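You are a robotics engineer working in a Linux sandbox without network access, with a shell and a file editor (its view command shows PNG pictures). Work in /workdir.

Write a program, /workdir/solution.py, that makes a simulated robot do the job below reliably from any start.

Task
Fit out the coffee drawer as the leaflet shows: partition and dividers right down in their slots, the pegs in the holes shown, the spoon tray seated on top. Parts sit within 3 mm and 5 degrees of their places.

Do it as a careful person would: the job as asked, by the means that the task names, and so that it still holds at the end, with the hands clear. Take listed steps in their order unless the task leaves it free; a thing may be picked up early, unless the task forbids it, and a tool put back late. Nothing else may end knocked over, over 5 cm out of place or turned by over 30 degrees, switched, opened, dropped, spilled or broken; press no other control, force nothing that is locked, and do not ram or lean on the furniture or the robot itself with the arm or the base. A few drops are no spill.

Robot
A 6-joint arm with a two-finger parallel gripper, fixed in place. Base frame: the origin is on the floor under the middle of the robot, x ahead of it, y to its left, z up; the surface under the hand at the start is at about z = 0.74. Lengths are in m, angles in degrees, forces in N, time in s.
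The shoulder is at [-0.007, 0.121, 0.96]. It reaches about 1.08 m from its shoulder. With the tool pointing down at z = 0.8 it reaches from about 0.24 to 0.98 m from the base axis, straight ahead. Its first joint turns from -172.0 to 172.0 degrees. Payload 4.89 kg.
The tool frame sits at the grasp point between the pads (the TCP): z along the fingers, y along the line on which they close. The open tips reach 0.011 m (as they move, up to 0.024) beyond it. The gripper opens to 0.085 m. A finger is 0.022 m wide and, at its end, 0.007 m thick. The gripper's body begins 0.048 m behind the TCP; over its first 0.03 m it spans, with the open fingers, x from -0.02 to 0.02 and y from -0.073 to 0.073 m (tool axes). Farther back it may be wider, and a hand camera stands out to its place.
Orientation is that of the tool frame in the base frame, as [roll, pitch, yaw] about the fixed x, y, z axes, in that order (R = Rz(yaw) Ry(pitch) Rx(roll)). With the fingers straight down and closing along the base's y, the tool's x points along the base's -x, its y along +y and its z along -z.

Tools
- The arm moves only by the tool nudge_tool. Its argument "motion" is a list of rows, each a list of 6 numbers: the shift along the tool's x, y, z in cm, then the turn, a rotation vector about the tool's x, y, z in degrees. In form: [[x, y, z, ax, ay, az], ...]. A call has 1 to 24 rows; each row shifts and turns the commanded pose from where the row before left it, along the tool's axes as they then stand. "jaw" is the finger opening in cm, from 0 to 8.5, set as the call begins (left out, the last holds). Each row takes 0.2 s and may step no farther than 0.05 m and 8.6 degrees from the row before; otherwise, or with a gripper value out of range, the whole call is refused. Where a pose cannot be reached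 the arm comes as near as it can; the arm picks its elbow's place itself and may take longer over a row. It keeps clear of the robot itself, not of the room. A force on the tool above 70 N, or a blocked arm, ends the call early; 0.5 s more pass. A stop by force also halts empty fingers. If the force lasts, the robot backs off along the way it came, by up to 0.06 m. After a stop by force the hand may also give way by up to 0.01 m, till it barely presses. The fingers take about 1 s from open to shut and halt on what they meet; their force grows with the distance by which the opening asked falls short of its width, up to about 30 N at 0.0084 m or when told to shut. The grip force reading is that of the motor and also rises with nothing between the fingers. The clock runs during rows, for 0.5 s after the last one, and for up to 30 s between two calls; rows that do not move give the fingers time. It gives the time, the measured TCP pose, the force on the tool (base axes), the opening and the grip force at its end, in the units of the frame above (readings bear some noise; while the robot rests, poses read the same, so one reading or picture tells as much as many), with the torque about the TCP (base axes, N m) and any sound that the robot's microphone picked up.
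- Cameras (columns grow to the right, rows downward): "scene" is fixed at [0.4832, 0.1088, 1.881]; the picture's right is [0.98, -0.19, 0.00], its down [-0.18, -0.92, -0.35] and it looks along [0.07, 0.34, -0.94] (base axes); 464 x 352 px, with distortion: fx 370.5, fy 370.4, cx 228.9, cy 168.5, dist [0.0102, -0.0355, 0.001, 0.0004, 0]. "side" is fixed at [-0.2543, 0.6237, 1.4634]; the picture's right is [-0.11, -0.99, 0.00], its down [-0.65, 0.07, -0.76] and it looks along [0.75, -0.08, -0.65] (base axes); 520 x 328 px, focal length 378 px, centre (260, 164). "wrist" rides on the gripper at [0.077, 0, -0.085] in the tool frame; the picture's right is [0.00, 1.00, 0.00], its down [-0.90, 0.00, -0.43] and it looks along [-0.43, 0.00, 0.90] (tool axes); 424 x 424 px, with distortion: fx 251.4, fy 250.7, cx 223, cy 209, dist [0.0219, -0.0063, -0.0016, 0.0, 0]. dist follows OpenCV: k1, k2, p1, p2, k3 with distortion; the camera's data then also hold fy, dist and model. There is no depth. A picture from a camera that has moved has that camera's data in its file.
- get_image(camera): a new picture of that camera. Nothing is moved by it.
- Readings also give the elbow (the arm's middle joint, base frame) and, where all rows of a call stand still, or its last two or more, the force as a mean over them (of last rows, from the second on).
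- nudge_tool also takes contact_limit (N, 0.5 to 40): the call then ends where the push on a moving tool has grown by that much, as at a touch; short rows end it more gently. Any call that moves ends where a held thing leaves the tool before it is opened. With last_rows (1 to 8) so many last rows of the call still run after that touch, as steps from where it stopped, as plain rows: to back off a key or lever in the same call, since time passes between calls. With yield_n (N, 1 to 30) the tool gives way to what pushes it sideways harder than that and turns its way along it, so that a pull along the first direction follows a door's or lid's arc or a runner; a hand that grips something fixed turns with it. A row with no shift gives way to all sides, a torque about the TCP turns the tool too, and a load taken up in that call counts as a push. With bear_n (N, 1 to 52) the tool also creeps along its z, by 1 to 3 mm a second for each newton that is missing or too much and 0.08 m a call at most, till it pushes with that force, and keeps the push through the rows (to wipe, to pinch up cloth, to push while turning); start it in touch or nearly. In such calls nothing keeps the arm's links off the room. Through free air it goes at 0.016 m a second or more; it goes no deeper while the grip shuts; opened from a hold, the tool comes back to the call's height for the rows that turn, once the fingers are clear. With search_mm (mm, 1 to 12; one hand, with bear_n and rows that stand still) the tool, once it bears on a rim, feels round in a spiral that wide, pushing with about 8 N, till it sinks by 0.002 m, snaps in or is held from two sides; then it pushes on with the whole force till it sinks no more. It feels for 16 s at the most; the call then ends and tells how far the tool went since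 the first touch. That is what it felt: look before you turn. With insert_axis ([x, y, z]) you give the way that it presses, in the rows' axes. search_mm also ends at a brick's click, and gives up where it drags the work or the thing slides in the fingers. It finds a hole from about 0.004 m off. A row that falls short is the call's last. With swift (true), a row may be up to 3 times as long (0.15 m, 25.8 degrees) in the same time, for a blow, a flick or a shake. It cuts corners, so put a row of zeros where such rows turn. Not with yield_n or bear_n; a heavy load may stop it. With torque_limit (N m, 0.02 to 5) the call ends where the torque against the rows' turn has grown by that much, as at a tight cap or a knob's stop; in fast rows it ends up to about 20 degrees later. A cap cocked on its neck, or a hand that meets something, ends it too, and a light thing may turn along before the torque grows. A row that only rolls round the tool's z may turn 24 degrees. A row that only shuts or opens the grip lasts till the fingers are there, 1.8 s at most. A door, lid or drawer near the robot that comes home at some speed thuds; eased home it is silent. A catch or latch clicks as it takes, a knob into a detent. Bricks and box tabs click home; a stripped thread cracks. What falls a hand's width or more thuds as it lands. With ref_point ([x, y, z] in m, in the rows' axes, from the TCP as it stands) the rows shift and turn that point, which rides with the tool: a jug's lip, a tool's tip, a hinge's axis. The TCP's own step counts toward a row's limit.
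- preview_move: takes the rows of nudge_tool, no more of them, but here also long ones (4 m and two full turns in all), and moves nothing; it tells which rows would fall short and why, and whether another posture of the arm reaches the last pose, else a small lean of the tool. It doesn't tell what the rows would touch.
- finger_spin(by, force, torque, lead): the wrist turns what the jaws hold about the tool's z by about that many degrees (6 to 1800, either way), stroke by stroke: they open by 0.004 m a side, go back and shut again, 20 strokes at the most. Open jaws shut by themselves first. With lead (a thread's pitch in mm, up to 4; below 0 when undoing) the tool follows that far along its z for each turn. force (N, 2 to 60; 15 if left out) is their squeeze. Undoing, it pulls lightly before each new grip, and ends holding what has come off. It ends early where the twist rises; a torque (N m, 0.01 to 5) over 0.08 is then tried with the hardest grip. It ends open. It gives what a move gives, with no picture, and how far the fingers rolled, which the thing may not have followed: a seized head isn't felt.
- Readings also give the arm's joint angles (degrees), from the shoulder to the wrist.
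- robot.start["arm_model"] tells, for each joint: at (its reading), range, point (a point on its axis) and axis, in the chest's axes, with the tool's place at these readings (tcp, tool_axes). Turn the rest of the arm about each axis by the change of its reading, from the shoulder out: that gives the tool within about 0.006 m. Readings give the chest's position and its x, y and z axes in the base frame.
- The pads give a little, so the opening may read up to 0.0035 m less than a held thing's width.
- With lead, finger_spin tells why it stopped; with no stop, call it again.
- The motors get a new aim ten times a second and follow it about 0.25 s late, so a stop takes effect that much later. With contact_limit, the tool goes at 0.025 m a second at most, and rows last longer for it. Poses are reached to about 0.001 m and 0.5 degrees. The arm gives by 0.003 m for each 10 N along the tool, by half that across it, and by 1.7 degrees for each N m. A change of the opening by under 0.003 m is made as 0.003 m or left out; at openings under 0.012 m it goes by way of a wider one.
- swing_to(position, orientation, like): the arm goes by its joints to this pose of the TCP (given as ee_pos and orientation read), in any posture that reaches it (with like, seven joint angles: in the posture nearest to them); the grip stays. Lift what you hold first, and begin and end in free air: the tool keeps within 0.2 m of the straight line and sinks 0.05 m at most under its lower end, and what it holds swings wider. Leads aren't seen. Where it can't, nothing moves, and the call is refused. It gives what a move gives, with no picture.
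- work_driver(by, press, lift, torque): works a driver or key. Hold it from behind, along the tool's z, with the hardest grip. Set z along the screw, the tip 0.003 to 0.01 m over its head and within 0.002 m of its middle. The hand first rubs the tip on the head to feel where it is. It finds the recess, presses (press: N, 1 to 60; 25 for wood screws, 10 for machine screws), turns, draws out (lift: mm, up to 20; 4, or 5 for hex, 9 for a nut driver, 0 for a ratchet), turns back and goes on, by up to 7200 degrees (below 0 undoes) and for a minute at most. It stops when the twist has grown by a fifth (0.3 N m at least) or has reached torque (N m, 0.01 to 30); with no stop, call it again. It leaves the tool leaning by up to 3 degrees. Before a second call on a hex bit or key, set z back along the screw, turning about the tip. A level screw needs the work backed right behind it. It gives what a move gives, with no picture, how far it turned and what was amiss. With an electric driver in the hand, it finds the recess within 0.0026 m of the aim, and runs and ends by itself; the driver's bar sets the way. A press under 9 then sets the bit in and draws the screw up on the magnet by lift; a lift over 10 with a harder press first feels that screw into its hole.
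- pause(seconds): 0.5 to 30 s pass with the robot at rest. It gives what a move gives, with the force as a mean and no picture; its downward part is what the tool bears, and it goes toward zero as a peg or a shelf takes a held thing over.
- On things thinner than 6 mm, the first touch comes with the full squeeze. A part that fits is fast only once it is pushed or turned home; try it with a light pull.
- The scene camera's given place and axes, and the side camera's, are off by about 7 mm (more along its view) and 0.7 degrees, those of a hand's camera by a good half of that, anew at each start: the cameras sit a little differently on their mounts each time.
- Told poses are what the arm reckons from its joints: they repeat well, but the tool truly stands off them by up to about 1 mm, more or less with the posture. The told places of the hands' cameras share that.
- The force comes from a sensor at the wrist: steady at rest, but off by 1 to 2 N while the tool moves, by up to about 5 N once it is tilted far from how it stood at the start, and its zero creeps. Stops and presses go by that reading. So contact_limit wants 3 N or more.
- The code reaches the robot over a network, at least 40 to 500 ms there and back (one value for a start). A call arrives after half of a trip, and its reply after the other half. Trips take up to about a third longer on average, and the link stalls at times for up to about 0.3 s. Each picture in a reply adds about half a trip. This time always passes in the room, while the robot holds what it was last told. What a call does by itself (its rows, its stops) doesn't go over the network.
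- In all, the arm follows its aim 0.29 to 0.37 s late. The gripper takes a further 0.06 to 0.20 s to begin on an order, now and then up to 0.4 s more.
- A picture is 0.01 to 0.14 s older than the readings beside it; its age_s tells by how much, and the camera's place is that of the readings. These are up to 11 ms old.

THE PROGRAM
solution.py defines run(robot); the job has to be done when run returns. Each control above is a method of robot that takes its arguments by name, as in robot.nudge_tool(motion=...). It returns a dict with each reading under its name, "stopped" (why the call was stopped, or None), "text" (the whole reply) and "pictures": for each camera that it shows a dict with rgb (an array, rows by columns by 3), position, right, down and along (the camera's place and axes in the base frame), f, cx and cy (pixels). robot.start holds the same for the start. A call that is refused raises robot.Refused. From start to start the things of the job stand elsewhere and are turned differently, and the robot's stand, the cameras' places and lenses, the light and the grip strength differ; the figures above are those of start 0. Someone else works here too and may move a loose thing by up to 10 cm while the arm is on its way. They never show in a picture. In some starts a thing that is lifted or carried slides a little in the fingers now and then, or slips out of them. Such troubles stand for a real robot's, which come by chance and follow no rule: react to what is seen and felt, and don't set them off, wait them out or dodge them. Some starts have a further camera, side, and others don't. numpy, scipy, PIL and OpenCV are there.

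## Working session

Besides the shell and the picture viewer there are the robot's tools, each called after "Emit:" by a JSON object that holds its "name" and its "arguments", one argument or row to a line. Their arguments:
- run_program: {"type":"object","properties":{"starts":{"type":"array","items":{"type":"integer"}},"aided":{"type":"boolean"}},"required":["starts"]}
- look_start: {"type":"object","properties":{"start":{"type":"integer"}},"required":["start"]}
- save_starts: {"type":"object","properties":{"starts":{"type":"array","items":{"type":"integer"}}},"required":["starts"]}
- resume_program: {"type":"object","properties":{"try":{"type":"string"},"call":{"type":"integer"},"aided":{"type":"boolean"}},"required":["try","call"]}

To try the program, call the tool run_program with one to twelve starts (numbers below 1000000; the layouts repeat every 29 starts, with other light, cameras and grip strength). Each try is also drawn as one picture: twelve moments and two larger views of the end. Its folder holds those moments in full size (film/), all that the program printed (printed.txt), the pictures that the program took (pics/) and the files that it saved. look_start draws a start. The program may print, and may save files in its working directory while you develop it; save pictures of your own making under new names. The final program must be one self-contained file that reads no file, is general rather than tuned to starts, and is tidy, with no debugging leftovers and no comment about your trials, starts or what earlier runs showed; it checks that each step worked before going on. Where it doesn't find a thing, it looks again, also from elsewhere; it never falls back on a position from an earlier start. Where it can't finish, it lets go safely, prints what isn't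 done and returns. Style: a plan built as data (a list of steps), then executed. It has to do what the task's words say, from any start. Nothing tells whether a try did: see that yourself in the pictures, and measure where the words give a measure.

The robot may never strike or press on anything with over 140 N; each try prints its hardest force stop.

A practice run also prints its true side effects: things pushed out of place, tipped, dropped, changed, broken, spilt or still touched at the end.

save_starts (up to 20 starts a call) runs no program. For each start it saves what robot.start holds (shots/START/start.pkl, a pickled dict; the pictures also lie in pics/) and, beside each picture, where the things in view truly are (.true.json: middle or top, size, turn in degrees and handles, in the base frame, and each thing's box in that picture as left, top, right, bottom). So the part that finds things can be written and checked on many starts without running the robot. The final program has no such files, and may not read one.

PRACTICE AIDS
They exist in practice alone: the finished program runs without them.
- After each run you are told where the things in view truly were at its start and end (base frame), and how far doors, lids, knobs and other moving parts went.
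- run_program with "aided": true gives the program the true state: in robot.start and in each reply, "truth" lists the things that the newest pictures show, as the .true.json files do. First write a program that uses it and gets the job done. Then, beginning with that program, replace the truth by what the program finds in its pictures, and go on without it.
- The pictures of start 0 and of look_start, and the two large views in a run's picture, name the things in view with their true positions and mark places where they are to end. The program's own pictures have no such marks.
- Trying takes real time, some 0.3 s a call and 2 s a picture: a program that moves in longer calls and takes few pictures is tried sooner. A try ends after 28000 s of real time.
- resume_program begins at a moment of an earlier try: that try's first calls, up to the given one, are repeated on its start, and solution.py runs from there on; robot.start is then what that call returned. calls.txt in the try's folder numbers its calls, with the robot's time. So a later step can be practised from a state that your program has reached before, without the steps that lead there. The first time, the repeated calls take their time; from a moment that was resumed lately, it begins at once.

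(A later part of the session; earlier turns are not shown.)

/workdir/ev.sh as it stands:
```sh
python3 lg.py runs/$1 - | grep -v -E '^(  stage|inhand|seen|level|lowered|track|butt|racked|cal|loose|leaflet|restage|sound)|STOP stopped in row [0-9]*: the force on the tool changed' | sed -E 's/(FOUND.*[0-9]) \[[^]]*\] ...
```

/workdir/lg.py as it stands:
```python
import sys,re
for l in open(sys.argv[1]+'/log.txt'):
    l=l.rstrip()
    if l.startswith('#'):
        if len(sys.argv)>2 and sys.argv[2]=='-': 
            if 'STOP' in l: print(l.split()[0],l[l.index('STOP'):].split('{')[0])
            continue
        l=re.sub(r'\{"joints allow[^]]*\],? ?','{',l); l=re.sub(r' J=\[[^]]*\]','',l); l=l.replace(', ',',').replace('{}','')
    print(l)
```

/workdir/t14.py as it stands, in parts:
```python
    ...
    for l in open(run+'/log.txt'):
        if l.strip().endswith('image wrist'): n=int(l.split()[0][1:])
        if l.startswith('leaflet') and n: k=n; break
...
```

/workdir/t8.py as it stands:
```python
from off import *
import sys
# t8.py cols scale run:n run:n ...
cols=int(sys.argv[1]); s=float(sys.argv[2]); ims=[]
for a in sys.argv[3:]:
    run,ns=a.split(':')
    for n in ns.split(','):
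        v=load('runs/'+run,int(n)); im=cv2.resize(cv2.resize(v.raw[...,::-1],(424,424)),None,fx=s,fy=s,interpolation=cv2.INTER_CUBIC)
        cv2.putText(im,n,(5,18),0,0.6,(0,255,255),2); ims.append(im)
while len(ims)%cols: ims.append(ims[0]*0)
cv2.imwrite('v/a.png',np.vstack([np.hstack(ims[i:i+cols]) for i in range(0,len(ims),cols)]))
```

Emit:
{"name": "run_program", "arguments": {
  "starts": [46,49,36,37,38,40],
  "aided": true
}}

```text
start 46: the program ran to its end; ended at 1910 s after 783 calls; force stops 0; side effects: none; picture: runs/034_start46/film.png
truly, at the start (base frame, m): coffee drawer middle [0.513, 0.422, 0.793], turned -37.0 degrees; drawer partition middle [0.227, 0.543, 0.781], turned 21.0 degrees; long divider middle [0.214, 0.577, 0.771], turned 21.0 degrees; long divider middle [0.201, 0.611, 0.771], turned 21.0 degrees; cross divider middle [0.188, 0.644, 0.771], turned 21.0 degrees; cross divider middle [0.175, 0.678, 0.771], turned 21.0 degrees; cross divider middle [0.162, 0.712, 0.771], turned 21.0 degrees; saucer peg middle [0.541, 0.09, 0.774], turned 17.0 degrees; saucer peg middle [0.75, 0.257, 0.783], turned -34.0 degrees; saucer peg middle [0.828, 0.267, 0.751], turned -125.0 degrees; saucer peg middle [0.867, 0.374, 0.774], turned -2.0 degrees; spoon tray middle [0.789, 0.119, 0.754], turned 130.0 degrees; slotted divider holder middle [0.195, 0.627, 0.75], turned -69.0 degrees
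truly, at the end (base frame, m): coffee drawer middle [0.513, 0.422, 0.793], turned -37.0 degrees; drawer partition middle [0.529, 0.444, 0.787], turned 53.0 degrees; long divider middle [0.478, 0.484, 0.777], turned 53.0 degrees; long divider middle [0.431, 0.519, 0.777], turned 53.0 degrees; cross divider middle [0.455, 0.501, 0.777], turned -37.0 degrees; cross divider middle [0.486, 0.543, 0.777], turned 143.0 degrees; cross divider middle [0.423, 0.459, 0.777], turned 143.0 degrees; saucer peg middle [0.67, 0.399, 0.787], turned -23.0 degrees; saucer peg middle [0.536, 0.38, 0.787], turned -49.0 degrees; saucer peg middle [0.612, 0.322, 0.787], turned 113.0 degrees; saucer peg middle [0.593, 0.456, 0.787], turned -4.0 degrees; spoon tray middle [0.455, 0.501, 0.808], turned 143.0 degrees; slotted divider holder middle [0.194, 0.629, 0.75], turned -69.0 degrees; leaflet middle [0.681, 0.645, 0.949], turned -37.0 degrees
left long divider: practice drop: the held thing left the tool
back cross divider: practice drop: the held thing left the tool
back cross divider: the hand met something on its way to the cross divider
front cross divider: practice drop: the held thing left the tool
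back left peg: practice drop: the held thing left the tool
back right peg: practice drop: the held thing left the tool
front left peg: practice drop: the held thing left the tool
front right peg: practice drop: the held thing left the tool
spoon tray: stopped in row 4: the held thing left the tool; the commanded pose is now the measured one
The drawer is fitted out.

start 49: the program ran to its end; ended at 1545 s after 699 calls; force stops 0; side effects: none; picture: runs/034_start49/film.png
truly, at the start (base frame, m): coffee drawer middle [0.513, 0.427, 0.793], turned -40.0 degrees; drawer partition middle [0.203, 0.495, 0.781], turned 33.0 degrees; long divider middle [0.183, 0.525, 0.771], turned 33.0 degrees; long divider middle [0.164, 0.555, 0.771], turned 33.0 degrees; cross divider middle [0.144, 0.586, 0.771], turned 33.0 degrees; cross divider middle [0.125, 0.616, 0.771], turned 33.0 degrees; cross divider middle [0.105, 0.646, 0.771], turned 33.0 degrees; saucer peg middle [0.655, 0.109, 0.774], turned 120.0 degrees; saucer peg middle [0.789, 0.201, 0.774], turned 70.0 degrees; saucer peg middle [0.75, 0.281, 0.783], turned -37.0 degrees; saucer peg middle [0.816, 0.247, 0.774], turned -138.0 degrees; spoon tray middle [0.795, 0.041, 0.754], turned -74.0 degrees; slotted divider holder middle [0.154, 0.571, 0.75], turned -57.0 degrees; leaflet middle [0.681, 0.645, 0.949], turned -37.0 degrees
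truly, at the end (base frame, m): coffee drawer middle [0.513, 0.427, 0.793], turned -40.0 degrees; drawer partition middle [0.531, 0.448, 0.787], turned -130.0 degrees; long divider middle [0.482, 0.491, 0.777], turned 50.0 degrees; long divider middle [0.437, 0.528, 0.777], turned -130.0 degrees; cross divider middle [0.46, 0.51, 0.777], turned 140.0 degrees; cross divider middle [0.493, 0.549, 0.777], turned -40.0 degrees; cross divider middle [0.426, 0.47, 0.777], turned -40.0 degrees; saucer peg middle [0.606, 0.321, 0.787], turned 105.0 degrees; saucer peg middle [0.533, 0.383, 0.787], turned 54.0 degrees; saucer peg middle [0.669, 0.394, 0.787], turned -67.0 degrees; saucer peg middle [0.596, 0.456, 0.787], turned -154.0 degrees; spoon tray middle [0.459, 0.509, 0.808], turned -40.0 degrees; slotted divider holder middle [0.154, 0.571, 0.75], turned -57.0 degrees; leaflet middle [0.681, 0.645, 0.949], turned -37.0 degrees
partition: practice drop: the held thing left the tool
left long divider: practice drop: the held thing left the tool
middle cross divider: practice drop: the held thing left the tool
back cross divider: practice drop: the held thing left the tool
front left peg: practice drop: the held thing left the tool
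The drawer is fitted out.

start 36: the program ran to its end; ended at 1402 s after 594 calls; force stops 0; side effects: none; picture: runs/034_start36/film.png
truly, at the start (base frame, m): coffee drawer middle [0.509, 0.432, 0.793], turned -46.0 degrees; drawer partition middle [0.317, 0.618, 0.781], turned 36.0 degrees; long divider middle [0.296, 0.647, 0.771], turned 36.0 degrees; long divider middle [0.274, 0.676, 0.771], turned 36.0 degrees; cross divider middle [0.253, 0.705, 0.771], turned 36.0 degrees; cross divider middle [0.232, 0.734, 0.771], turned 36.0 degrees; cross divider middle [0.21, 0.763, 0.771], turned 36.0 degrees; saucer peg middle [0.743, 0.331, 0.774], turned 50.0 degrees; saucer peg middle [0.725, 0.188, 0.783], turned -50.0 degrees; saucer peg middle [0.713, 0.27, 0.774], turned -145.0 degrees; saucer peg middle [0.871, 0.317, 0.774], turned 25.0 degrees; spoon tray middle [0.858, 0.094, 0.754], turned -41.0 degrees; slotted divider holder middle [0.264, 0.691, 0.75], turned -54.0 degrees
truly, at the end (base frame, m): coffee drawer middle [0.509, 0.43, 0.793], turned -46.0 degrees; drawer partition middle [0.53, 0.45, 0.787], turned 44.0 degrees; long divider middle [0.484, 0.497, 0.777], turned 44.0 degrees; long divider middle [0.444, 0.539, 0.777], turned 44.0 degrees; cross divider middle [0.464, 0.518, 0.777], turned 134.0 degrees; cross divider middle [0.501, 0.554, 0.777], turned -46.0 degrees; cross divider middle [0.426, 0.482, 0.777], turned -46.0 degrees; saucer peg middle [0.525, 0.385, 0.787], turned 79.0 degrees; saucer peg middle [0.594, 0.451, 0.787], turned -62.0 degrees; saucer peg middle [0.591, 0.315, 0.787], turned -107.0 degrees; saucer peg middle [0.66, 0.382, 0.787], turned -1.0 degrees; spoon tray middle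 [0.464, 0.519, 0.808], turned -46.0 degrees; slotted divider holder middle [0.264, 0.69, 0.75], turned -54.0 degrees; leaflet middle [0.681, 0.645, 0.949], turned -37.0 degrees
middle cross divider: practice drop: the held thing left the tool
front cross divider: stopped in row 6: the held thing left the tool; the commanded pose is now the measured one
back right peg: practice drop: the held thing left the tool
front right peg: practice drop: the held thing left the tool
spoon tray: practice drop: the held thing left the tool
The drawer is fitted out.

start 37: the program ran to its end; ended at 1227 s after 563 calls; force stops 0; side effects: none; picture: runs/034_start37/film.png
truly, at the start (base frame, m): coffee drawer middle [0.516, 0.427, 0.793], turned -41.0 degrees; drawer partition middle [0.329, 0.618, 0.781], turned 26.0 degrees; long divider middle [0.313, 0.65, 0.771], turned 26.0 degrees; long divider middle [0.297, 0.683, 0.771], turned 26.0 degrees; cross divider middle [0.281, 0.715, 0.771], turned 26.0 degrees; cross divider middle [0.265, 0.747, 0.771], turned 26.0 degrees; cross divider middle [0.249, 0.78, 0.771], turned 26.0 degrees; saucer peg middle [0.702, 0.172, 0.774], turned -113.0 degrees; saucer peg middle [0.765, 0.29, 0.783], turned -43.0 degrees; saucer peg middle [0.845, 0.228, 0.774], turned 57.0 degrees; saucer peg middle [0.893, 0.403, 0.774], turned 69.0 degrees; spoon tray middle [0.81, 0.06, 0.754], turned 180.0 degrees; leaflet middle [0.681, 0.645, 0.949], turned -37.0 degrees; slotted divider holder middle [0.289, 0.699, 0.75], turned -64.0 degrees
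truly, at the end (base frame, m): coffee drawer middle [0.515, 0.424, 0.793], turned -41.0 degrees; drawer partition middle [0.533, 0.445, 0.787], turned 49.0 degrees; long divider middle [0.485, 0.488, 0.777], turned 49.0 degrees; long divider middle [0.441, 0.526, 0.777], turned 49.0 degrees; cross divider middle [0.463, 0.507, 0.777], turned -41.0 degrees; cross divider middle [0.497, 0.546, 0.777], turned -41.0 degrees; cross divider middle [0.429, 0.468, 0.777], turned -41.0 degrees; saucer peg middle [0.534, 0.379, 0.787], turned -130.0 degrees; saucer peg middle [0.598, 0.452, 0.787], turned -66.0 degrees; saucer peg middle [0.67, 0.389, 0.787], turned 31.0 degrees; saucer peg middle [0.606, 0.316, 0.787], turned 3.0 degrees; spoon tray middle [0.464, 0.507, 0.808], turned 139.0 degrees; slotted divider holder middle [0.29, 0.697, 0.75], turned -64.0 degrees; leaflet middle [0.681, 0.645, 0.949], turned -37.0 degrees
back cross divider: practice drop: the held thing left the tool
back left peg: practice drop: the held thing left the tool
back right peg: practice drop: the held thing left the tool
front left peg: practice drop: the held thing left the tool
front right peg: practice drop: the held thing left the tool
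The drawer is fitted out.

start 38: the program ran to its end; ended at 1283 s after 589 calls; force stops 0; side effects: none; picture: runs/034_start38/film.png
truly, at the start (base frame, m): coffee drawer middle [0.683, -0.215, 0.793], turned -85.0 degrees; drawer partition middle [0.737, 0.066, 0.781], turned 20.0 degrees; long divider middle [0.725, 0.099, 0.771], turned 20.0 degrees; long divider middle [0.713, 0.133, 0.771], turned 20.0 degrees; cross divider middle [0.701, 0.167, 0.771], turned 20.0 degrees; cross divider middle [0.689, 0.201, 0.771], turned 20.0 degrees; cross divider middle [0.676, 0.235, 0.771], turned 20.0 degrees; saucer peg middle [0.722, -0.584, 0.774], turned -163.0 degrees; saucer peg middle [0.7, -0.488, 0.783], turned -85.0 degrees; saucer peg middle [0.754, -0.483, 0.783], turned -85.0 degrees; saucer peg middle [0.762, -0.515, 0.751], turned 98.0 degrees; spoon tray middle [0.896, -0.62, 0.754], turned 51.0 degrees; slotted divider holder middle [0.707, 0.15, 0.75], turned -70.0 degrees
truly, at the end (base frame, m): coffee drawer middle [0.682, -0.216, 0.793], turned -86.0 degrees; drawer partition middle [0.71, -0.214, 0.787], turned 4.0 degrees; long divider middle [0.705, -0.149, 0.777], turned 4.0 degrees; long divider middle [0.701, -0.091, 0.777], turned 4.0 degrees; cross divider middle [0.703, -0.12, 0.777], turned -85.0 degrees; cross divider middle [0.755, -0.116, 0.777], turned -85.0 degrees; cross divider middle [0.651, -0.124, 0.777], turned -85.0 degrees; saucer peg middle [0.761, -0.254, 0.787], turned -148.0 degrees; saucer peg middle [0.768, -0.35, 0.787], turned -101.0 degrees; saucer peg middle [0.665, -0.261, 0.787], turned -85.0 degrees; saucer peg middle [0.673, -0.357, 0.787], turned -162.0 degrees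; spoon tray middle [0.704, -0.12, 0.808], turned -86.0 degrees; slotted divider holder middle [0.707, 0.15, 0.75], turned -70.0 degrees
right long divider: practice drop: the held thing left the tool
back cross divider: practice drop: the held thing left the tool
front cross divider: practice drop: the held thing left the tool
front right peg: practice drop: the held thing left the tool
The drawer is fitted out.

start 40: the program ran to its end; ended at 2004 s after 761 calls; force stops 0; side effects: none; picture: runs/034_start40/film.png
truly, at the start (base frame, m): coffee drawer middle [0.584, 0.493, 0.793], turned -37.0 degrees; drawer partition middle [0.348, 0.649, 0.781], turned 61.0 degrees; long divider middle [0.316, 0.667, 0.771], turned 61.0 degrees; long divider middle [0.285, 0.684, 0.771], turned 61.0 degrees; cross divider middle [0.253, 0.701, 0.771], turned 61.0 degrees; cross divider middle [0.222, 0.719, 0.771], turned 61.0 degrees; cross divider middle [0.19, 0.736, 0.771], turned 61.0 degrees; saucer peg middle [0.7, 0.21, 0.774], turned 139.0 degrees; saucer peg middle [0.811, 0.314, 0.783], turned -48.0 degrees; saucer peg middle [0.851, 0.35, 0.783], turned -48.0 degrees; saucer peg middle [0.916, 0.493, 0.774], turned -41.0 degrees; spoon tray middle [0.988, 0.282, 0.754], turned -82.0 degrees; slotted divider holder middle [0.269, 0.693, 0.75], turned -29.0 degrees
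truly, at the end (base frame, m): coffee drawer middle [0.584, 0.493, 0.793], turned -37.0 degrees; drawer partition middle [0.6, 0.515, 0.787], turned 53.0 degrees; long divider middle [0.549, 0.554, 0.777], turned 53.0 degrees; long divider middle [0.502, 0.589, 0.777], turned 53.0 degrees; cross divider middle [0.525, 0.572, 0.777], turned -37.0 degrees; cross divider middle [0.556, 0.613, 0.777], turned 143.0 degrees; cross divider middle [0.494, 0.53, 0.777], turned 143.0 degrees; saucer peg middle [0.607, 0.45, 0.787], turned 123.0 degrees; saucer peg middle [0.741, 0.47, 0.787], turned -156.0 degrees; saucer peg middle [0.664, 0.527, 0.787], turned -65.0 degrees; saucer peg middle [0.683, 0.392, 0.787], turned -142.0 degrees; spoon tray middle [0.525, 0.571, 0.808], turned -37.0 degrees; slotted divider holder middle [0.269, 0.693, 0.75], turned -29.0 degrees
partition: practice drop: the held thing left the tool
back cross divider: practice drop: the held thing left the tool
front cross divider: practice drop: the held thing left the tool
back right peg: practice drop: the held thing left the tool
front right peg: practice drop: the held thing left the tool
front right peg: stopped in row 5: the held thing left the tool; the commanded pose is now the measured one
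The drawer is fitted out.
```

Emit:
{"name": "run_program", "arguments": {
  "starts": [1,2,3,4,5,6,13,14],
  "aided": true
}}

```text
start 1: the program ran to its end; ended at 1602 s after 677 calls; force stops 0; side effects: none; picture: runs/035_start1/film.png
truly, at the start (base frame, m): coffee drawer middle [0.541, 0.446, 0.793], turned -39.0 degrees; drawer partition middle [0.378, 0.667, 0.781], turned 44.0 degrees; long divider middle [0.353, 0.693, 0.771], turned 44.0 degrees; long divider middle [0.328, 0.719, 0.771], turned 44.0 degrees; cross divider middle [0.303, 0.745, 0.771], turned 44.0 degrees; cross divider middle [0.278, 0.771, 0.771], turned 44.0 degrees; cross divider middle [0.253, 0.797, 0.771], turned 44.0 degrees; saucer peg middle [0.644, 0.175, 0.774], turned -176.0 degrees; saucer peg middle [0.773, 0.272, 0.783], turned -39.0 degrees; saucer peg middle [0.807, 0.314, 0.783], turned -39.0 degrees; saucer peg middle [0.888, 0.326, 0.751], turned -129.0 degrees; spoon tray middle [0.897, 0.156, 0.754], turned -116.0 degrees; drilled peg block middle [0.79, 0.293, 0.75], turned -39.0 degrees
truly, at the end (base frame, m): coffee drawer middle [0.541, 0.446, 0.793], turned -39.0 degrees; drawer partition middle [0.559, 0.468, 0.787], turned 51.0 degrees; long divider middle [0.509, 0.509, 0.777], turned 51.0 degrees; long divider middle [0.463, 0.545, 0.777], turned 51.0 degrees; cross divider middle [0.486, 0.527, 0.777], turned -39.0 degrees; cross divider middle [0.518, 0.567, 0.777], turned -39.0 degrees; cross divider middle [0.453, 0.486, 0.777], turned -38.0 degrees; saucer peg middle [0.563, 0.403, 0.787], turned 122.0 degrees; saucer peg middle [0.698, 0.417, 0.787], turned -63.0 degrees; saucer peg middle [0.624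, 0.478, 0.787], turned -54.0 degrees; saucer peg middle [0.638, 0.342, 0.787], turned 171.0 degrees; spoon tray middle [0.486, 0.528, 0.808], turned -39.0 degrees; slotted divider holder middle [0.315, 0.732, 0.75], turned -46.0 degrees
middle cross divider: practice drop: the held thing left the tool
back cross divider: practice drop: the held thing left the tool
front cross divider: stopped in row 8: the held thing left the tool; the commanded pose is now the measured one
back left peg: practice drop: the held thing left the tool
front left peg: practice drop: the held thing left the tool
The drawer is fitted out.

start 2: the program ran to its end; ended at 1995 s after 765 calls; force stops 0; side effects: none; picture: runs/035_start2/film.png
truly, at the start (base frame, m): coffee drawer middle [0.469, 0.401, 0.793], turned -46.0 degrees; drawer partition middle [0.3, 0.592, 0.781], turned 53.0 degrees; long divider middle [0.271, 0.613, 0.771], turned 53.0 degrees; long divider middle [0.243, 0.635, 0.771], turned 53.0 degrees; cross divider middle [0.214, 0.657, 0.771], turned 53.0 degrees; cross divider middle [0.185, 0.679, 0.771], turned 53.0 degrees; cross divider middle [0.157, 0.7, 0.771], turned 53.0 degrees; saucer peg middle [0.562, 0.032, 0.774], turned 169.0 degrees; saucer peg middle [0.696, 0.229, 0.783], turned -51.0 degrees; saucer peg middle [0.764, 0.143, 0.774], turned -77.0 degrees; saucer peg middle [0.826, 0.387, 0.774], turned 99.0 degrees; spoon tray middle [0.879, 0.217, 0.754], turned -40.0 degrees; drilled peg block middle [0.717, 0.246, 0.75], turned -51.0 degrees
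truly, at the end (base frame, m): coffee drawer middle [0.476, 0.398, 0.793], turned -47.0 degrees; drawer partition middle [0.497, 0.417, 0.787], turned 43.0 degrees; long divider middle [0.362, 0.639, 0.747], turned 38.0 degrees; long divider middle [0.225, 0.656, 0.771], turned 61.0 degrees; cross divider middle [0.193, 0.673, 0.771], turned 61.0 degrees; cross divider middle [0.162, 0.691, 0.771], turned 61.0 degrees; cross divider middle [0.13, 0.708, 0.771], turned 61.0 degrees; saucer peg middle [0.562, 0.032, 0.774], turned 169.0 degrees; saucer peg middle [0.696, 0.229, 0.783], turned -51.0 degrees; saucer peg middle [0.764, 0.143, 0.774], turned -77.0 degrees; saucer peg middle [0.826, 0.387, 0.774], turned 99.0 degrees; spoon tray middle [0.879, 0.217, 0.754], turned -40.0 degrees; slotted divider holder middle [0.209, 0.665, 0.75], turned -29.0 degrees
right long divider: practice drop: the held thing left the tool
Stopped: the right long divider would not go in
Not done: right long divider, left long divider, middle cross divider, back cross divider, front cross divider, back left peg, back right peg, front left peg, front right peg, spoon tray

start 3: the program ran to its end; ended at 1214 s after 575 calls; force stops 0; side effects: none; picture: runs/035_start3/film.png
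truly, at the start (base frame, m): coffee drawer middle [0.661, -0.064, 0.793], turned -82.0 degrees; drawer partition middle [0.683, 0.209, 0.781], turned 18.0 degrees; long divider middle [0.672, 0.244, 0.771], turned 18.0 degrees; long divider middle [0.661, 0.278, 0.771], turned 18.0 degrees; cross divider middle [0.65, 0.312, 0.771], turned 18.0 degrees; cross divider middle [0.639, 0.346, 0.771], turned 18.0 degrees; cross divider middle [0.628, 0.381, 0.771], turned 18.0 degrees; saucer peg middle [0.465, -0.379, 0.774], turned -107.0 degrees; saucer peg middle [0.566, -0.376, 0.774], turned 170.0 degrees; saucer peg middle [0.864, -0.349, 0.774], turned 117.0 degrees; saucer peg middle [0.89, -0.292, 0.774], turned -102.0 degrees; spoon tray middle [0.695, -0.489, 0.754], turned -70.0 degrees; slotted divider holder middle [0.656, 0.295, 0.75], turned -72.0 degrees
truly, at the end (base frame, m): coffee drawer middle [0.659, -0.064, 0.793], turned -83.0 degrees; drawer partition middle [0.686, -0.061, 0.787], turned 7.0 degrees; long divider middle [0.678, 0.004, 0.777], turned 7.0 degrees; long divider middle [0.67, 0.062, 0.777], turned 7.0 degrees; cross divider middle [0.674, 0.032, 0.777], turned -83.0 degrees; cross divider middle [0.726, 0.039, 0.777], turned -83.0 degrees; cross divider middle [0.622, 0.026, 0.777], turned -83.0 degrees; saucer peg middle [0.656, -0.206, 0.787], turned 68.0 degrees; saucer peg middle [0.739, -0.098, 0.787], turned 171.0 degrees; saucer peg middle [0.751, -0.193, 0.787], turned 25.0 degrees; saucer peg middle [0.644, -0.111, 0.787], turned -73.0 degrees; spoon tray middle [0.674, 0.032, 0.808], turned -83.0 degrees; slotted divider holder middle [0.656, 0.295, 0.75], turned -72.0 degrees; leaflet middle [0.938, -0.025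, 0.949], turned -82.0 degrees
front cross divider: practice drop: the held thing left the tool
back right peg: practice drop: the held thing left the tool
front left peg: practice drop: the held thing left the tool
front left peg: stopped in row 3: the held thing left the tool; the commanded pose is now the measured one
The drawer is fitted out.

start 4: the program ran to its end; ended at 944 s after 436 calls; force stops 0; side effects: none; picture: runs/035_start4/film.png
truly, at the start (base frame, m): coffee drawer middle [0.492, 0.4, 0.793], turned -40.0 degrees; drawer partition middle [0.329, 0.65, 0.781], turned 22.0 degrees; long divider middle [0.316, 0.684, 0.771], turned 22.0 degrees; long divider middle [0.302, 0.717, 0.771], turned 22.0 degrees; cross divider middle [0.289, 0.751, 0.771], turned 22.0 degrees; cross divider middle [0.276, 0.784, 0.771], turned 22.0 degrees; cross divider middle [0.263, 0.817, 0.771], turned 22.0 degrees; saucer peg middle [0.618, 0.177, 0.774], turned 146.0 degrees; saucer peg middle [0.834, 0.23, 0.774], turned -180.0 degrees; saucer peg middle [0.745, 0.155, 0.774], turned -78.0 degrees; saucer peg middle [0.843, 0.435, 0.774], turned -96.0 degrees; spoon tray middle [0.876, 0.129, 0.754], turned 110.0 degrees; drilled peg block middle [0.734, 0.259, 0.75], turned -37.0 degrees; leaflet middle [0.681, 0.645, 0.949], turned -37.0 degrees
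truly, at the end (base frame, m): coffee drawer middle [0.492, 0.4, 0.793], turned -40.0 degrees; drawer partition middle [0.511, 0.421, 0.787], turned 50.0 degrees; long divider middle [0.461, 0.463, 0.777], turned 50.0 degrees; long divider middle [0.417, 0.501, 0.777], turned 50.0 degrees; cross divider middle [0.439, 0.482, 0.777], turned -40.0 degrees; cross divider middle [0.473, 0.521, 0.777], turned -40.0 degrees; cross divider middle [0.405, 0.442, 0.777], turned -41.0 degrees; saucer peg middle [0.513, 0.356, 0.787], turned 161.0 degrees; saucer peg middle [0.575, 0.429, 0.787], turned 166.0 degrees; saucer peg middle [0.648, 0.366, 0.787], turned -108.0 degrees; saucer peg middle [0.586, 0.293, 0.787], turned 129.0 degrees; spoon tray middle [0.439, 0.481, 0.808], turned 140.0 degrees; leaflet middle [0.679, 0.648, 0.949], turned -37.0 degrees; slotted divider holder middle [0.296, 0.734, 0.75], turned -68.0 degrees
front cross divider: practice drop: the held thing left the tool
back right peg: practice drop: the held thing left the tool
front left peg: practice drop: the held thing left the tool
spoon tray: practice drop: the held thing left the tool
The drawer is fitted out.

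start 5: the program ran to its end; ended at 1588 s after 679 calls; force stops 0; side effects: none; picture: runs/035_start5/film.png
truly, at the start (base frame, m): coffee drawer middle [0.536, 0.449, 0.793], turned -39.0 degrees; drawer partition middle [0.285, 0.571, 0.781], turned 41.0 degrees; long divider middle [0.262, 0.598, 0.771], turned 41.0 degrees; long divider middle [0.238, 0.625, 0.771], turned 41.0 degrees; cross divider middle [0.215, 0.653, 0.771], turned 41.0 degrees; cross divider middle [0.191, 0.68, 0.771], turned 41.0 degrees; cross divider middle [0.168, 0.707, 0.771], turned 41.0 degrees; saucer peg middle [0.588, 0.147, 0.774], turned 3.0 degrees; saucer peg middle [0.694, 0.217, 0.783], turned -47.0 degrees; saucer peg middle [0.734, 0.254, 0.783], turned -47.0 degrees; saucer peg middle [0.86, 0.428, 0.774], turned 10.0 degrees; spoon tray middle [0.888, 0.25, 0.754], turned -21.0 degrees
truly, at the end (base frame, m): coffee drawer middle [0.536, 0.448, 0.793], turned -39.0 degrees; drawer partition middle [0.554, 0.47, 0.787], turned 51.0 degrees; long divider middle [0.504, 0.511, 0.777], turned 51.0 degrees; long divider middle [0.459, 0.548, 0.777], turned 51.0 degrees; cross divider middle [0.482, 0.53, 0.777], turned 141.0 degrees; cross divider middle [0.514, 0.57, 0.777], turned 141.0 degrees; cross divider middle [0.448, 0.489, 0.777], turned -39.0 degrees; saucer peg middle [0.693, 0.418, 0.787], turned -25.0 degrees; saucer peg middle [0.618, 0.479, 0.787], turned -64.0 degrees; saucer peg middle [0.631, 0.344, 0.787], turned 171.0 degrees; saucer peg middle [0.557, 0.405, 0.787], turned -83.0 degrees; spoon tray middle [0.482, 0.53, 0.808], turned -39.0 degrees; slotted divider holder middle [0.227, 0.639, 0.75], turned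 -49.0 degrees
partition: practice drop: the held thing left the tool
middle cross divider: practice drop: the held thing left the tool
back cross divider: practice drop: the held thing left the tool
back left peg: practice drop: the held thing left the tool
back right peg: practice drop: the held thing left the tool
front left peg: practice drop: the held thing left the tool
The drawer is fitted out.

start 6: the program ran to its end; ended at 1590 s after 710 calls; force stops 0; side effects: none; picture: runs/035_start6/film.png
truly, at the start (base frame, m): coffee drawer middle [0.661, -0.064, 0.793], turned -82.0 degrees; drawer partition middle [0.612, 0.202, 0.781], turned -13.0 degrees; long divider middle [0.62, 0.238, 0.771], turned -13.0 degrees; long divider middle [0.628, 0.273, 0.771], turned -13.0 degrees; cross divider middle [0.636, 0.308, 0.771], turned -13.0 degrees; cross divider middle [0.644, 0.343, 0.771], turned -13.0 degrees; cross divider middle [0.652, 0.378, 0.771], turned -13.0 degrees; saucer peg middle [0.622, -0.347, 0.783], turned -82.0 degrees; saucer peg middle [0.643, -0.404, 0.774], turned -146.0 degrees; saucer peg middle [0.91, -0.278, 0.774], turned -70.0 degrees; saucer peg middle [0.864, -0.288, 0.774], turned 35.0 degrees; spoon tray middle [0.816, -0.511, 0.754], turned 168.0 degrees; leaflet middle [0.938, -0.025, 0.949], turned -82.0 degrees; drilled peg block middle [0.702, -0.336, 0.75], turned -82.0 degrees; slotted divider holder middle [0.632, 0.29, 0.75], turned -103.0 degrees
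truly, at the end (base frame, m): coffee drawer middle [0.661, -0.064, 0.793], turned -82.0 degrees; drawer partition middle [0.688, -0.06, 0.787], turned 8.0 degrees; long divider middle [0.68, 0.004, 0.777], turned 8.0 degrees; long divider middle [0.672, 0.062, 0.777], turned 8.0 degrees; cross divider middle [0.675, 0.033, 0.777], turned -82.0 degrees; cross divider middle [0.727, 0.04, 0.777], turned -82.0 degrees; cross divider middle [0.624, 0.026, 0.777], turned -82.0 degrees; saucer peg middle [0.755, -0.192, 0.787], turned -133.0 degrees; saucer peg middle [0.742, -0.097, 0.787], turned -145.0 degrees; saucer peg middle [0.66, -0.205, 0.787], turned 116.0 degrees; saucer peg middle [0.647, -0.111, 0.787], turned -31.0 degrees; spoon tray middle [0.676, 0.034, 0.808], turned -82.0 degrees; slotted divider holder middle [0.632, 0.29, 0.75], turned -103.0 degrees; leaflet middle [0.938, -0.025, 0.949], turned -82.0 degrees
right long divider: practice drop: the held thing left the tool
back cross divider: practice drop: the held thing left the tool
front cross divider: practice drop: the held thing left the tool
back right peg: practice drop: the held thing left the tool
front left peg: practice drop: the held thing left the tool
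The drawer is fitted out.

start 13: the program ran to its end; ended at 1449 s after 643 calls; force stops 0; side effects: none; picture: runs/035_start13/film.png
truly, at the start (base frame, m): coffee drawer middle [0.575, 0.482, 0.793], turned -40.0 degrees; drawer partition middle [0.293, 0.584, 0.781], turned 44.0 degrees; long divider middle [0.268, 0.61, 0.771], turned 44.0 degrees; long divider middle [0.244, 0.636, 0.771], turned 44.0 degrees; cross divider middle [0.219, 0.662, 0.771], turned 44.0 degrees; cross divider middle [0.194, 0.688, 0.771], turned 44.0 degrees; cross divider middle [0.169, 0.714, 0.771], turned 44.0 degrees; saucer peg middle [0.649, 0.169, 0.774], turned -114.0 degrees; saucer peg middle [0.788, 0.308, 0.783], turned -37.0 degrees; saucer peg middle [0.821, 0.351, 0.783], turned -37.0 degrees; saucer peg middle [0.924, 0.462, 0.774], turned -157.0 degrees; spoon tray middle [0.894, 0.184, 0.754], turned 54.0 degrees
truly, at the end (base frame, m): coffee drawer middle [0.576, 0.482, 0.793], turned -40.0 degrees; drawer partition middle [0.593, 0.503, 0.787], turned 50.0 degrees; long divider middle [0.544, 0.545, 0.777], turned 50.0 degrees; long divider middle [0.499, 0.582, 0.777], turned 50.0 degrees; cross divider middle [0.521, 0.563, 0.777], turned 140.0 degrees; cross divider middle [0.555, 0.603, 0.777], turned -40.0 degrees; cross divider middle [0.488, 0.523, 0.777], turned -40.0 degrees; saucer peg middle [0.732, 0.45, 0.787], turned -144.0 degrees; saucer peg middle [0.658, 0.512, 0.787], turned -52.0 degrees; saucer peg middle [0.597, 0.438, 0.787], turned -52.0 degrees; saucer peg middle [0.67, 0.376, 0.787], turned 112.0 degrees; spoon tray middle [0.522, 0.563, 0.808], turned 140.0 degrees; slotted divider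 holder middle [0.233, 0.648, 0.75], turned -46.0 degrees
partition: practice drop: the held thing left the tool
right long divider: practice drop: the held thing left the tool
left long divider: the long divider is not where it was
left long divider: practice drop: the held thing left the tool
middle cross divider: practice drop: the held thing left the tool
The drawer is fitted out.

start 14: the program ran to its end; ended at 1272 s after 572 calls; force stops 0; side effects: none; picture: runs/035_start14/film.png
truly, at the start (base frame, m): coffee drawer middle [0.637, 0.406, 0.793], turned -38.0 degrees; drawer partition middle [0.453, 0.602, 0.781], turned 34.0 degrees; long divider middle [0.434, 0.632, 0.771], turned 34.0 degrees; long divider middle [0.414, 0.662, 0.771], turned 34.0 degrees; cross divider middle [0.394, 0.692, 0.771], turned 34.0 degrees; cross divider middle [0.374, 0.722, 0.771], turned 34.0 degrees; cross divider middle [0.354, 0.752, 0.771], turned 34.0 degrees; saucer peg middle [0.86, 0.153, 0.774], turned 133.0 degrees; saucer peg middle [0.85, 0.237, 0.783], turned -40.0 degrees; saucer peg middle [0.966, 0.211, 0.774], turned 3.0 degrees; saucer peg middle [0.993, 0.299, 0.774], turned -20.0 degrees; spoon tray middle [0.877, 0.076, 0.754], turned 131.0 degrees
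truly, at the end (base frame, m): coffee drawer middle [0.637, 0.406, 0.793], turned -38.0 degrees; drawer partition middle [0.655, 0.428, 0.787], turned 52.0 degrees; long divider middle [0.603, 0.467, 0.777], turned 52.0 degrees; long divider middle [0.557, 0.503, 0.777], turned 52.0 degrees; cross divider middle [0.58, 0.485, 0.777], turned -38.0 degrees; cross divider middle [0.612, 0.526, 0.777], turned -38.0 degrees; cross divider middle [0.548, 0.443, 0.777], turned -38.0 degrees; saucer peg middle [0.718, 0.439, 0.787], turned 139.0 degrees; saucer peg middle [0.795, 0.38, 0.787], turned -70.0 degrees; saucer peg middle [0.736, 0.304, 0.787], turned -71.0 degrees; saucer peg middle [0.66, 0.363, 0.787], turned 98.0 degrees; spoon tray middle [0.58, 0.485, 0.808], turned 143.0 degrees; slotted divider holder middle [0.404, 0.677, 0.75], turned -56.0 degrees
partition: practice drop: the held thing left the tool
middle cross divider: practice drop: the held thing left the tool
front left peg: practice drop: the held thing left the tool
front right peg: practice drop: the held thing left the tool
spoon tray: practice drop: the held thing left the tool
The drawer is fitted out.
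```

```bash
cd /workdir; sh ev.sh 035_start2 200 | head -64 | cut -c1-125; echo; sh ev.sh 035_start4 100 | grep -v -E "^(verify|STEP)" | tail -32 | cut -c1-125
```

```text
rack [-434.0, -31.0, 0.0] [0.0, 0.0, 98.0] 0.9431
STEP partition
take partition [-20.0, 0.0, 33.5] [0.0, 180.0, 0.0] 0.023 10.5456
verify partition [0.0, 0.2, -0.3] [1.11, -0.06, 0.02] 0.8038 754
STEP right long divider
take long divider [-20.0, 0.0, 23.4] [0.0, 180.0, 0.0] 0.02 10.5141
DROP
TROUBLE right long divider practice drop: the held thing left the tool
LOST long divider [-281.4, -0.8, 895.8] [0.16, 0.16, 89.9]
verify right long divider [0.1, -2.3, 1.3] [0.21, 0.86, -0.24] 0.0209 19
NOT SEATED
rack [-434.0, -31.0, 0.0] [0.0, 0.0, 98.0] 0.7374
HUNT long divider [-314.2, -4.9, 754.9] [65.39, -71.06, -63.27] 0.9123 True
FOUND long divider [-314.1, -4.8, 755.8] [64.25, -69.6, -64.1] 0.7624
DRAG long divider [-314.1, -4.8, 783.1] [0.0, 180.0, -0.0] [0.0503, 0.0487, 0.0]
rack [-434.0, -31.0, 0.0] [0.0, 0.0, 98.0] 0.7328
FOUND long divider [-313.3, 26.9, 753.7] [64.19, -68.91, -65.31] 0.7958
DRAG long divider [-313.3, 26.9, 780.9] [0.0, 180.0, -0.0] [0.0144, 0.0139, 0.0]
rack [-434.0, -31.0, 0.0] [0.0, 0.0, 98.0] 0.7349
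FOUND long divider [-312.8, 35.7, 747.3] [64.42, -63.47, -70.92] 0.778
DRAG long divider [-332.6, 30.2, 777.0] [0.0, 180.0, -0.0] [0.0139, -0.0144, 0.0]
rack [-434.0, -31.0, 0.0] [0.0, 0.0, 98.0] 0.741
FOUND long divider [-309.4, 35.5, 747.3] [64.78, -65.37, -71.51] 0.7665
DRAG long divider [-329.3, -7.7, 776.9] [0.0, 180.0, -0.0] [0.0139, -0.0144, 0.0]
rack [-434.0, -31.0, 0.0] [0.0, 0.0, 98.0] 0.7394
FOUND long divider [-309.8, 36.1, 746.2] [62.81, -63.52, -72.22] 0.7372
DRAG long divider [-329.8, 79.3, 775.7] [0.0, 180.0, -0.0] [0.0139, -0.0144, 0.0]
rack [-434.0, -31.0, 0.0] [0.0, 0.0, 98.0] 0.7394
FOUND long divider [-309.9, 36.4, 747.3] [63.57, -63.93, -72.42] 0.7465
DRAG long divider [-329.7, -50.0, 777.6] [0.0, 180.0, -0.0] [0.0139, -0.0144, 0.0]
rack [-434.0, -31.0, 0.0] [0.0, 0.0, 98.0] 0.74
FOUND long divider [-309.6, 36.8, 747.5] [63.65, -64.2, -72.3] 0.7349
DRAG long divider [-326.7, 40.9, 778.3] [41.55, 155.05, -7.33] [0.0139, -0.0144, 0.0]
rack [-434.0, -31.0, 0.0] [0.0, 0.0, 98.0] 0.7442
FOUND long divider [-309.6, 37.2, 747.6] [64.25, -65.11, -71.53] 0.77
DRAG long divider [-329.4, -6.0, 777.5] [0.0, 180.0, -0.0] [0.0139, -0.0144, 0.0]
rack [-434.0, -31.0, 0.0] [0.0, 0.0, 98.0] 0.745
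FOUND long divider [-300.8, 37.1, 744.3] [62.25, -63.81, -74.72] 0.7568
DRAG long divider [-310.8, 37.4, 770.2] [0.0, 180.0, -0.0] [0.0438, 0.1539, 0.0]
rack [-434.0, -31.0, 0.0] [0.0, 0.0, 98.0] 0.7506
FOUND long divider [-311.5, 58.4, 746.7] [65.79, -65.22, -69.29] 0.8053
DRAG long divider [-311.5, 58.4, 773.9] [0.0, 180.0, -0.0] [-0.039, 0.1552, 0.0]
rack [-437.0, -31.0, 0.0] [0.0, 0.0, 100.0] 0.7528
FOUND long divider [-313.8, 57.9, 747.5] [66.95, -66.26, -68.81] 0.8565
DRAG long divider [-320.0, 101.1, 774.0] [-46.59, 173.87, 0.0] [-0.0171, 0.0679, 0.0]
rack [-437.0, -31.0, 0.0] [0.0, 0.0, 100.0] 0.7465
FOUND long divider [-314.5, 57.9, 746.9] [65.6, -64.7, -68.87] 0.7911
DRAG long divider [-324.5, 62.5, 775.0] [0.0, 180.0, -0.0] [-0.039, 0.1552, 0.0]
rack [-446.0, -31.0, 0.0] [0.0, 0.0, 102.0] 0.7546
FOUND long divider [-321.6, 57.6, 746.7] [64.64, -66.78, -71.85] 0.8746
DRAG long divider [-321.6, 52.6, 773.9] [0.0, 180.0, -0.0] [0.0301, 0.1058, 0.0]
rack [-446.0, -31.0, 0.0] [0.0, 0.0, 102.0] 0.757
FOUND long divider [-321.3, 58.6, 746.9] [64.68, -68.38, -71.28] 0.9113
DRAG long divider [-341.3, 64.2, 775.5] [0.0, 180.0, -0.0] [-0.039, 0.1552, 0.0]
rack [-461.0, -31.0, 0.0] [0.0, 0.0, 106.0] 0.737
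FOUND long divider [-333.3, 59.9, 746.7] [63.75, -73.5, -73.69] 0.9274
DRAG long divider [-333.3, 54.9, 773.9] [0.0, 180.0, -0.0] [0.0192, 0.0673, 0.0]
rack [-461.0, -31.0, 0.0] [0.0, 0.0, 106.0] 0.7468
FOUND long divider [-335.1, 60.2, 746.7] [60.85, -71.84, -75.8] 0.9162
DRAG long divider [-335.1, 60.2, 774.0] [-46.59, 173.87, 0.0] [-0.0097, 0.0388, 0.0]
rack [-461.0, -31.0, 0.0] [0.0, 0.0, 106.0] 0.7456
FOUND long divider [-335.2, 60.4, 747.8] [60.71, -71.45, -75.27] 0.9034
DRAG long divider [-345.1, 61.6, 775.9] [0.0, 180.0, -0.0] [0.0192, 0.0673, 0.0]
rack [-461.0, -31.0, 0.0] [0.0, 0.0, 106.0] 0.7492

rack [-458.0, 98.0, 0.0] [0.0, 0.0, 62.0] 0.8967
take partition [-20.0, 0.0, 33.5] [0.0, 180.0, 0.0] 0.023 10.4207
take long divider [-20.0, 0.0, 23.4] [0.0, 180.0, 0.0] 0.02 10.4347
take long divider [-20.0, 0.0, 23.4] [0.0, 180.0, 0.0] 0.02 10.4126
take cross divider [-0.8, 0.0, 23.4] [0.0, 180.0, 0.0] 0.02 10.1198
take cross divider [-0.8, 0.0, 29.4] [0.0, 180.0, 0.0] 0.02 9.5152
take cross divider [-0.8, 0.0, 29.4] [0.0, 180.0, 0.0] 0.02 9.2929
DROP
TROUBLE front cross divider practice drop: the held thing left the tool
LOST cross divider [-524.4, 130.2, 882.2] [0.12, 0.43, 59.56]
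rack [-458.0, 98.0, 0.0] [0.0, 0.0, 62.0] 0.8677
take cross divider [-0.8, 0.0, 29.4] [0.0, 180.0, 0.0] 0.02 9.2929
take peg [-0.0, 0.0, 24.2] [0.0, 180.0, 0.0] 0.044 7.8725
take peg [-0.0, 0.0, 24.2] [0.0, 180.0, 0.0] 0.044 7.836
DROP
TROUBLE back right peg practice drop: the held thing left the tool
take peg [-0.0, 0.0, 24.2] [0.0, 180.0, 0.0] 0.044 7.7937
DROP
TROUBLE front left peg practice drop: the held thing left the tool
take peg [-0.0, 0.0, 24.2] [0.0, 180.0, 0.0] 0.044 7.5495
take spoon tray [-16.0, 0.0, 14.0] [0.0, 180.0, 0.0] 0.072 5.4349
DROP
TROUBLE spoon tray practice drop: the held thing left the tool
LOST spoon tray [-185.3, -0.8, 853.4] [-0.24, 0.08, 90.16]
```

```bash
cd /workdir; awk '/^DRAG/{n++} n==1||n==2||n==9||n==10' runs/035_start2/log.txt | grep -E "^DRAG|bear_n|contact_limit|image|FOUND" | sed -E 's/ J=.*\]  ?//; s/\{.mean force.*//; s/\{"joints.*//; s/STOP.*/STOP/; s/ image wrist//' | cut -c1-170 | tr '\n' '|' | sed 's/|#\([0-9]*\)|/ \1 /g' | tr '|' '\n'; grep -n -B1 "HUNT long" runs/035_start2/log.txt | head -3; grep -E "^(leaflet|racked)" runs/035_start4/log.txt | head -8
```

```text
DRAG long divider [-314.1, -4.8, 783.1] [0.0, 180.0, -0.0] [0.0503, 0.0487, 0.0]
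#137 nudge rows=13 {'contact_limit': 4} t=290.3 p=[0.3306, 0.5773, 0.7828] o=[180.0, 0.1, 134.1] F=[0.9, -1.0, 1.3] M=[0.11, 0.14, 0.02] gap=0.0 g=16.4STOP
#138 nudge rows=6 {'contact_limit': 4} t=291.4 p=[0.3306, 0.5773, 0.7829] o=[180.0, 0.2, 134.1] F=[0.7, -0.6, 0.8] M=[0.09, 0.09, 0.02] gap=0.0 g=16.0STOP
#139 nudge rows=24 {'bear_n': 5} t=296.9 p=[0.3808, 0.6254, 0.7772] o=[-179.9, 0.1, 134.1] F=[-1.1, -2.4, 6.3] M=[0.09, 0.07, -0.01] gap=0.0 g=16.9 143 #145 147 #149 153 #155 157 #159
FOUND long divider [-313.3, 26.9, 753.7] [64.19, -68.91, -65.31] 0.7958 [353.6, 599.4, 753.7] [35.82, -98.31, -98.68] 161 DRAG long divider [-313.3, 26.9, 780.9] [0.0, 180.0, -0.0] [0.0144, 0.0139, 0.0]
#164 nudge rows=13 {'contact_limit': 4} t=357.8 p=[0.3533, 0.5992, 0.7807] o=[-179.8, -0.1, 134.2] F=[0.8, -1.1, 1.8] M=[0.18, 0.04, 0.0] gap=0.0 g=16.0STOP
#165 nudge rows=6 {'contact_limit': 4} t=358.9 p=[0.3532, 0.5991, 0.7807] o=[-179.8, -0.1, 134.2] F=[0.5, -1.0, 1.4] M=[0.13, 0.06, 0.0] gap=0.0 g=16.1STOP
#166 nudge rows=7 {'bear_n': 5} t=361.0 p=[0.3681, 0.6131, 0.776] o=[-179.8, -0.1, 134.2] F=[0.8, -0.6, 0.3] M=[0.07, 0.11, 0.03] gap=0.0 g=15.8 170 #172 174 #176 180 #182 184 #186
FOUND long divider [-312.8, 35.7, 747.3] [64.42, -63.47, -70.92] 0.778 [360.3, 605.2, 747.3] [38.72, -93.58, -105.16] 188 DRAG long divider [-310.8, 37.4, 770.2] [0.0, 180.0, -0.0] [0.0438, 0.1539, 0.0]
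#354 nudge rows=13 {'contact_limit': 4} t=818.7 p=[0.3623, 0.6051, 0.7739] o=[-180.0, 0.0, 134.2] F=[0.2, -1.4, 2.4] M=[0.15, 0.03, 0.01] gap=0.0 g=24.1STOP
#355 nudge rows=7 {'contact_limit': 4} t=819.8 p=[0.3622, 0.605, 0.7739] o=[-180.0, 0.0, 134.2] F=[0.3, -1.5, 1.9] M=[0.17, 0.03, 0.01] gap=0.0 g=24.4STOP
#356 nudge rows=24 {'bear_n': 5} t=825.3 p=[0.3814, 0.6738, 0.7725] o=[-179.9, 0.1, 134.2] F=[-0.5, -4.4, 4.2] M=[0.16, 0.03, 0.0] gap=0.0 g=24.3
#357 nudge rows=24 {'bear_n': 5} t=830.8 p=[0.4015, 0.743, 0.7643] o=[180.0, 0.0, 134.3] F=[0.1, -4.6, 6.6] M=[0.15, 0.13, 0.03] gap=0.0 g=24.3
#358 nudge rows=6 {'bear_n': 5} t=832.7 p=[0.4062, 0.7605, 0.7643] o=[180.0, 0.0, 134.2] F=[0.3, -3.0, 3.3] M=[0.18, 0.08, 0.02] gap=0.0 g=24.0 362 #364 366 #368 372 #374 376 #378
FOUND long divider [-311.5, 58.4, 746.7] [65.79, -65.22, -69.29] 0.8053 [377.5, 620.0, 746.7] [39.27, -95.75, -102.97] 380 DRAG long divider [-311.5, 58.4, 773.9] [0.0, 180.0, -0.0] [-0.039, 0.1552, 0.0]
#383 nudge rows=13 {'contact_limit': 4} t=898.2 p=[0.3778, 0.6189, 0.7744] o=[179.9, 0.0, 134.1] F=[0.2, -1.2, 0.2] M=[0.18, 0.02, 0.05] gap=0.0 g=23.4STOP
#384 nudge rows=6 {'contact_limit': 4} t=899.3 p=[0.3778, 0.619, 0.7744] o=[179.9, 0.0, 134.1] F=[0.1, -1.3, 0.3] M=[0.18, 0.02, 0.05] gap=0.0 g=24.3STOP
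#385 nudge rows=24 {'bear_n': 5} t=904.8 p=[0.3606, 0.689, 0.7641] o=[179.9, 0.1, 134.2] F=[0.8, -3.6, 5.0] M=[0.12, 0.06, 0.04] gap=0.0 g=24.4
#386 nudge rows=24 {'bear_n': 5} t=910.3 p=[0.3431, 0.7579, 0.7642] o=[179.9, 0.1, 134.2] F=[1.3, -4.5, 5.3] M=[0.21, 0.14, 0.02] gap=0.0 g=24.4
#387 nudge rows=6 {'bear_n': 5} t=912.2 p=[0.3391, 0.7762, 0.7643] o=[179.9, 0.0, 134.2] F=[1.3, -4.2, 4.5] M=[0.15, 0.12, 0.05] gap=0.0 g=24.2 391 #393 395 #397 401 #403 405 #407
FOUND long divider [-313.8, 57.9, 747.5] [66.95, -66.26, -68.81] 0.8565 [375.6, 621.3, 747.5] [39.99, -97.26, -102.07] 409 170-#123 image wrist
171:HUNT long divider [-314.2, -4.9, 754.9] [65.39, -71.06, -63.27] 0.9123 True
leaflet [-103.1, 184.2, 0.0] [0.0, 0.0, 3.35] 0.9228 0.6703
racked 0 [0.4, 0.5, 0.0] [0.0, 0.0, 0.04] 0.9507 0.9217 412
racked 1 [0.3, 0.4, 0.0] [0.0, 0.0, 0.02] 0.9373 0.9653 389
racked 2 [0.2, 0.5, 0.0] [0.0, 0.0, 0.01] 0.9527 0.9948 383
racked 3 [-0.4, 0.4, 0.0] [0.0, 0.0, -0.04] 0.9 0.9935 307
racked 4 [-0.2, 0.4, 0.0] [0.0, 0.0, -0.04] 0.8918 0.9899 295
racked 5 [0.3, -0.0, 0.0] [0.0, 0.0, -0.11] 0.9389 0.9964 280
racked 5 [-1.5, -0.0, 0.0] [0.0, 0.0, 0.01] 0.8138 0.9884 770
```

```bash
cd /workdir; python3 t8.py 4 1 035_start2:125,127,129,131,180,182,184,186,372,374,376,378
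```

```text
Traceback (most recent call last):
  File "/workdir/t8.py", line 8, in <module>
    v=load('runs/'+run,int(n)); im=cv2.resize(cv2.resize(v.raw[...,::-1],(424,424)),None,fx=s,fy=s,interpolation=cv2.INTER_CUBIC)
  File "/workdir/off.py", line 7, in load
    p=pickle.load(open(f'{run}/v{n:03d}.pkl','rb')); p['rgb']=cv2.imdecode(p['rgb'],1)
                  ~~~~^^^^^^^^^^^^^^^^^^^^^^^^^^^^
FileNotFoundError: [Errno 2] No such file or directory: 'runs/035_start2/v125.pkl'
```

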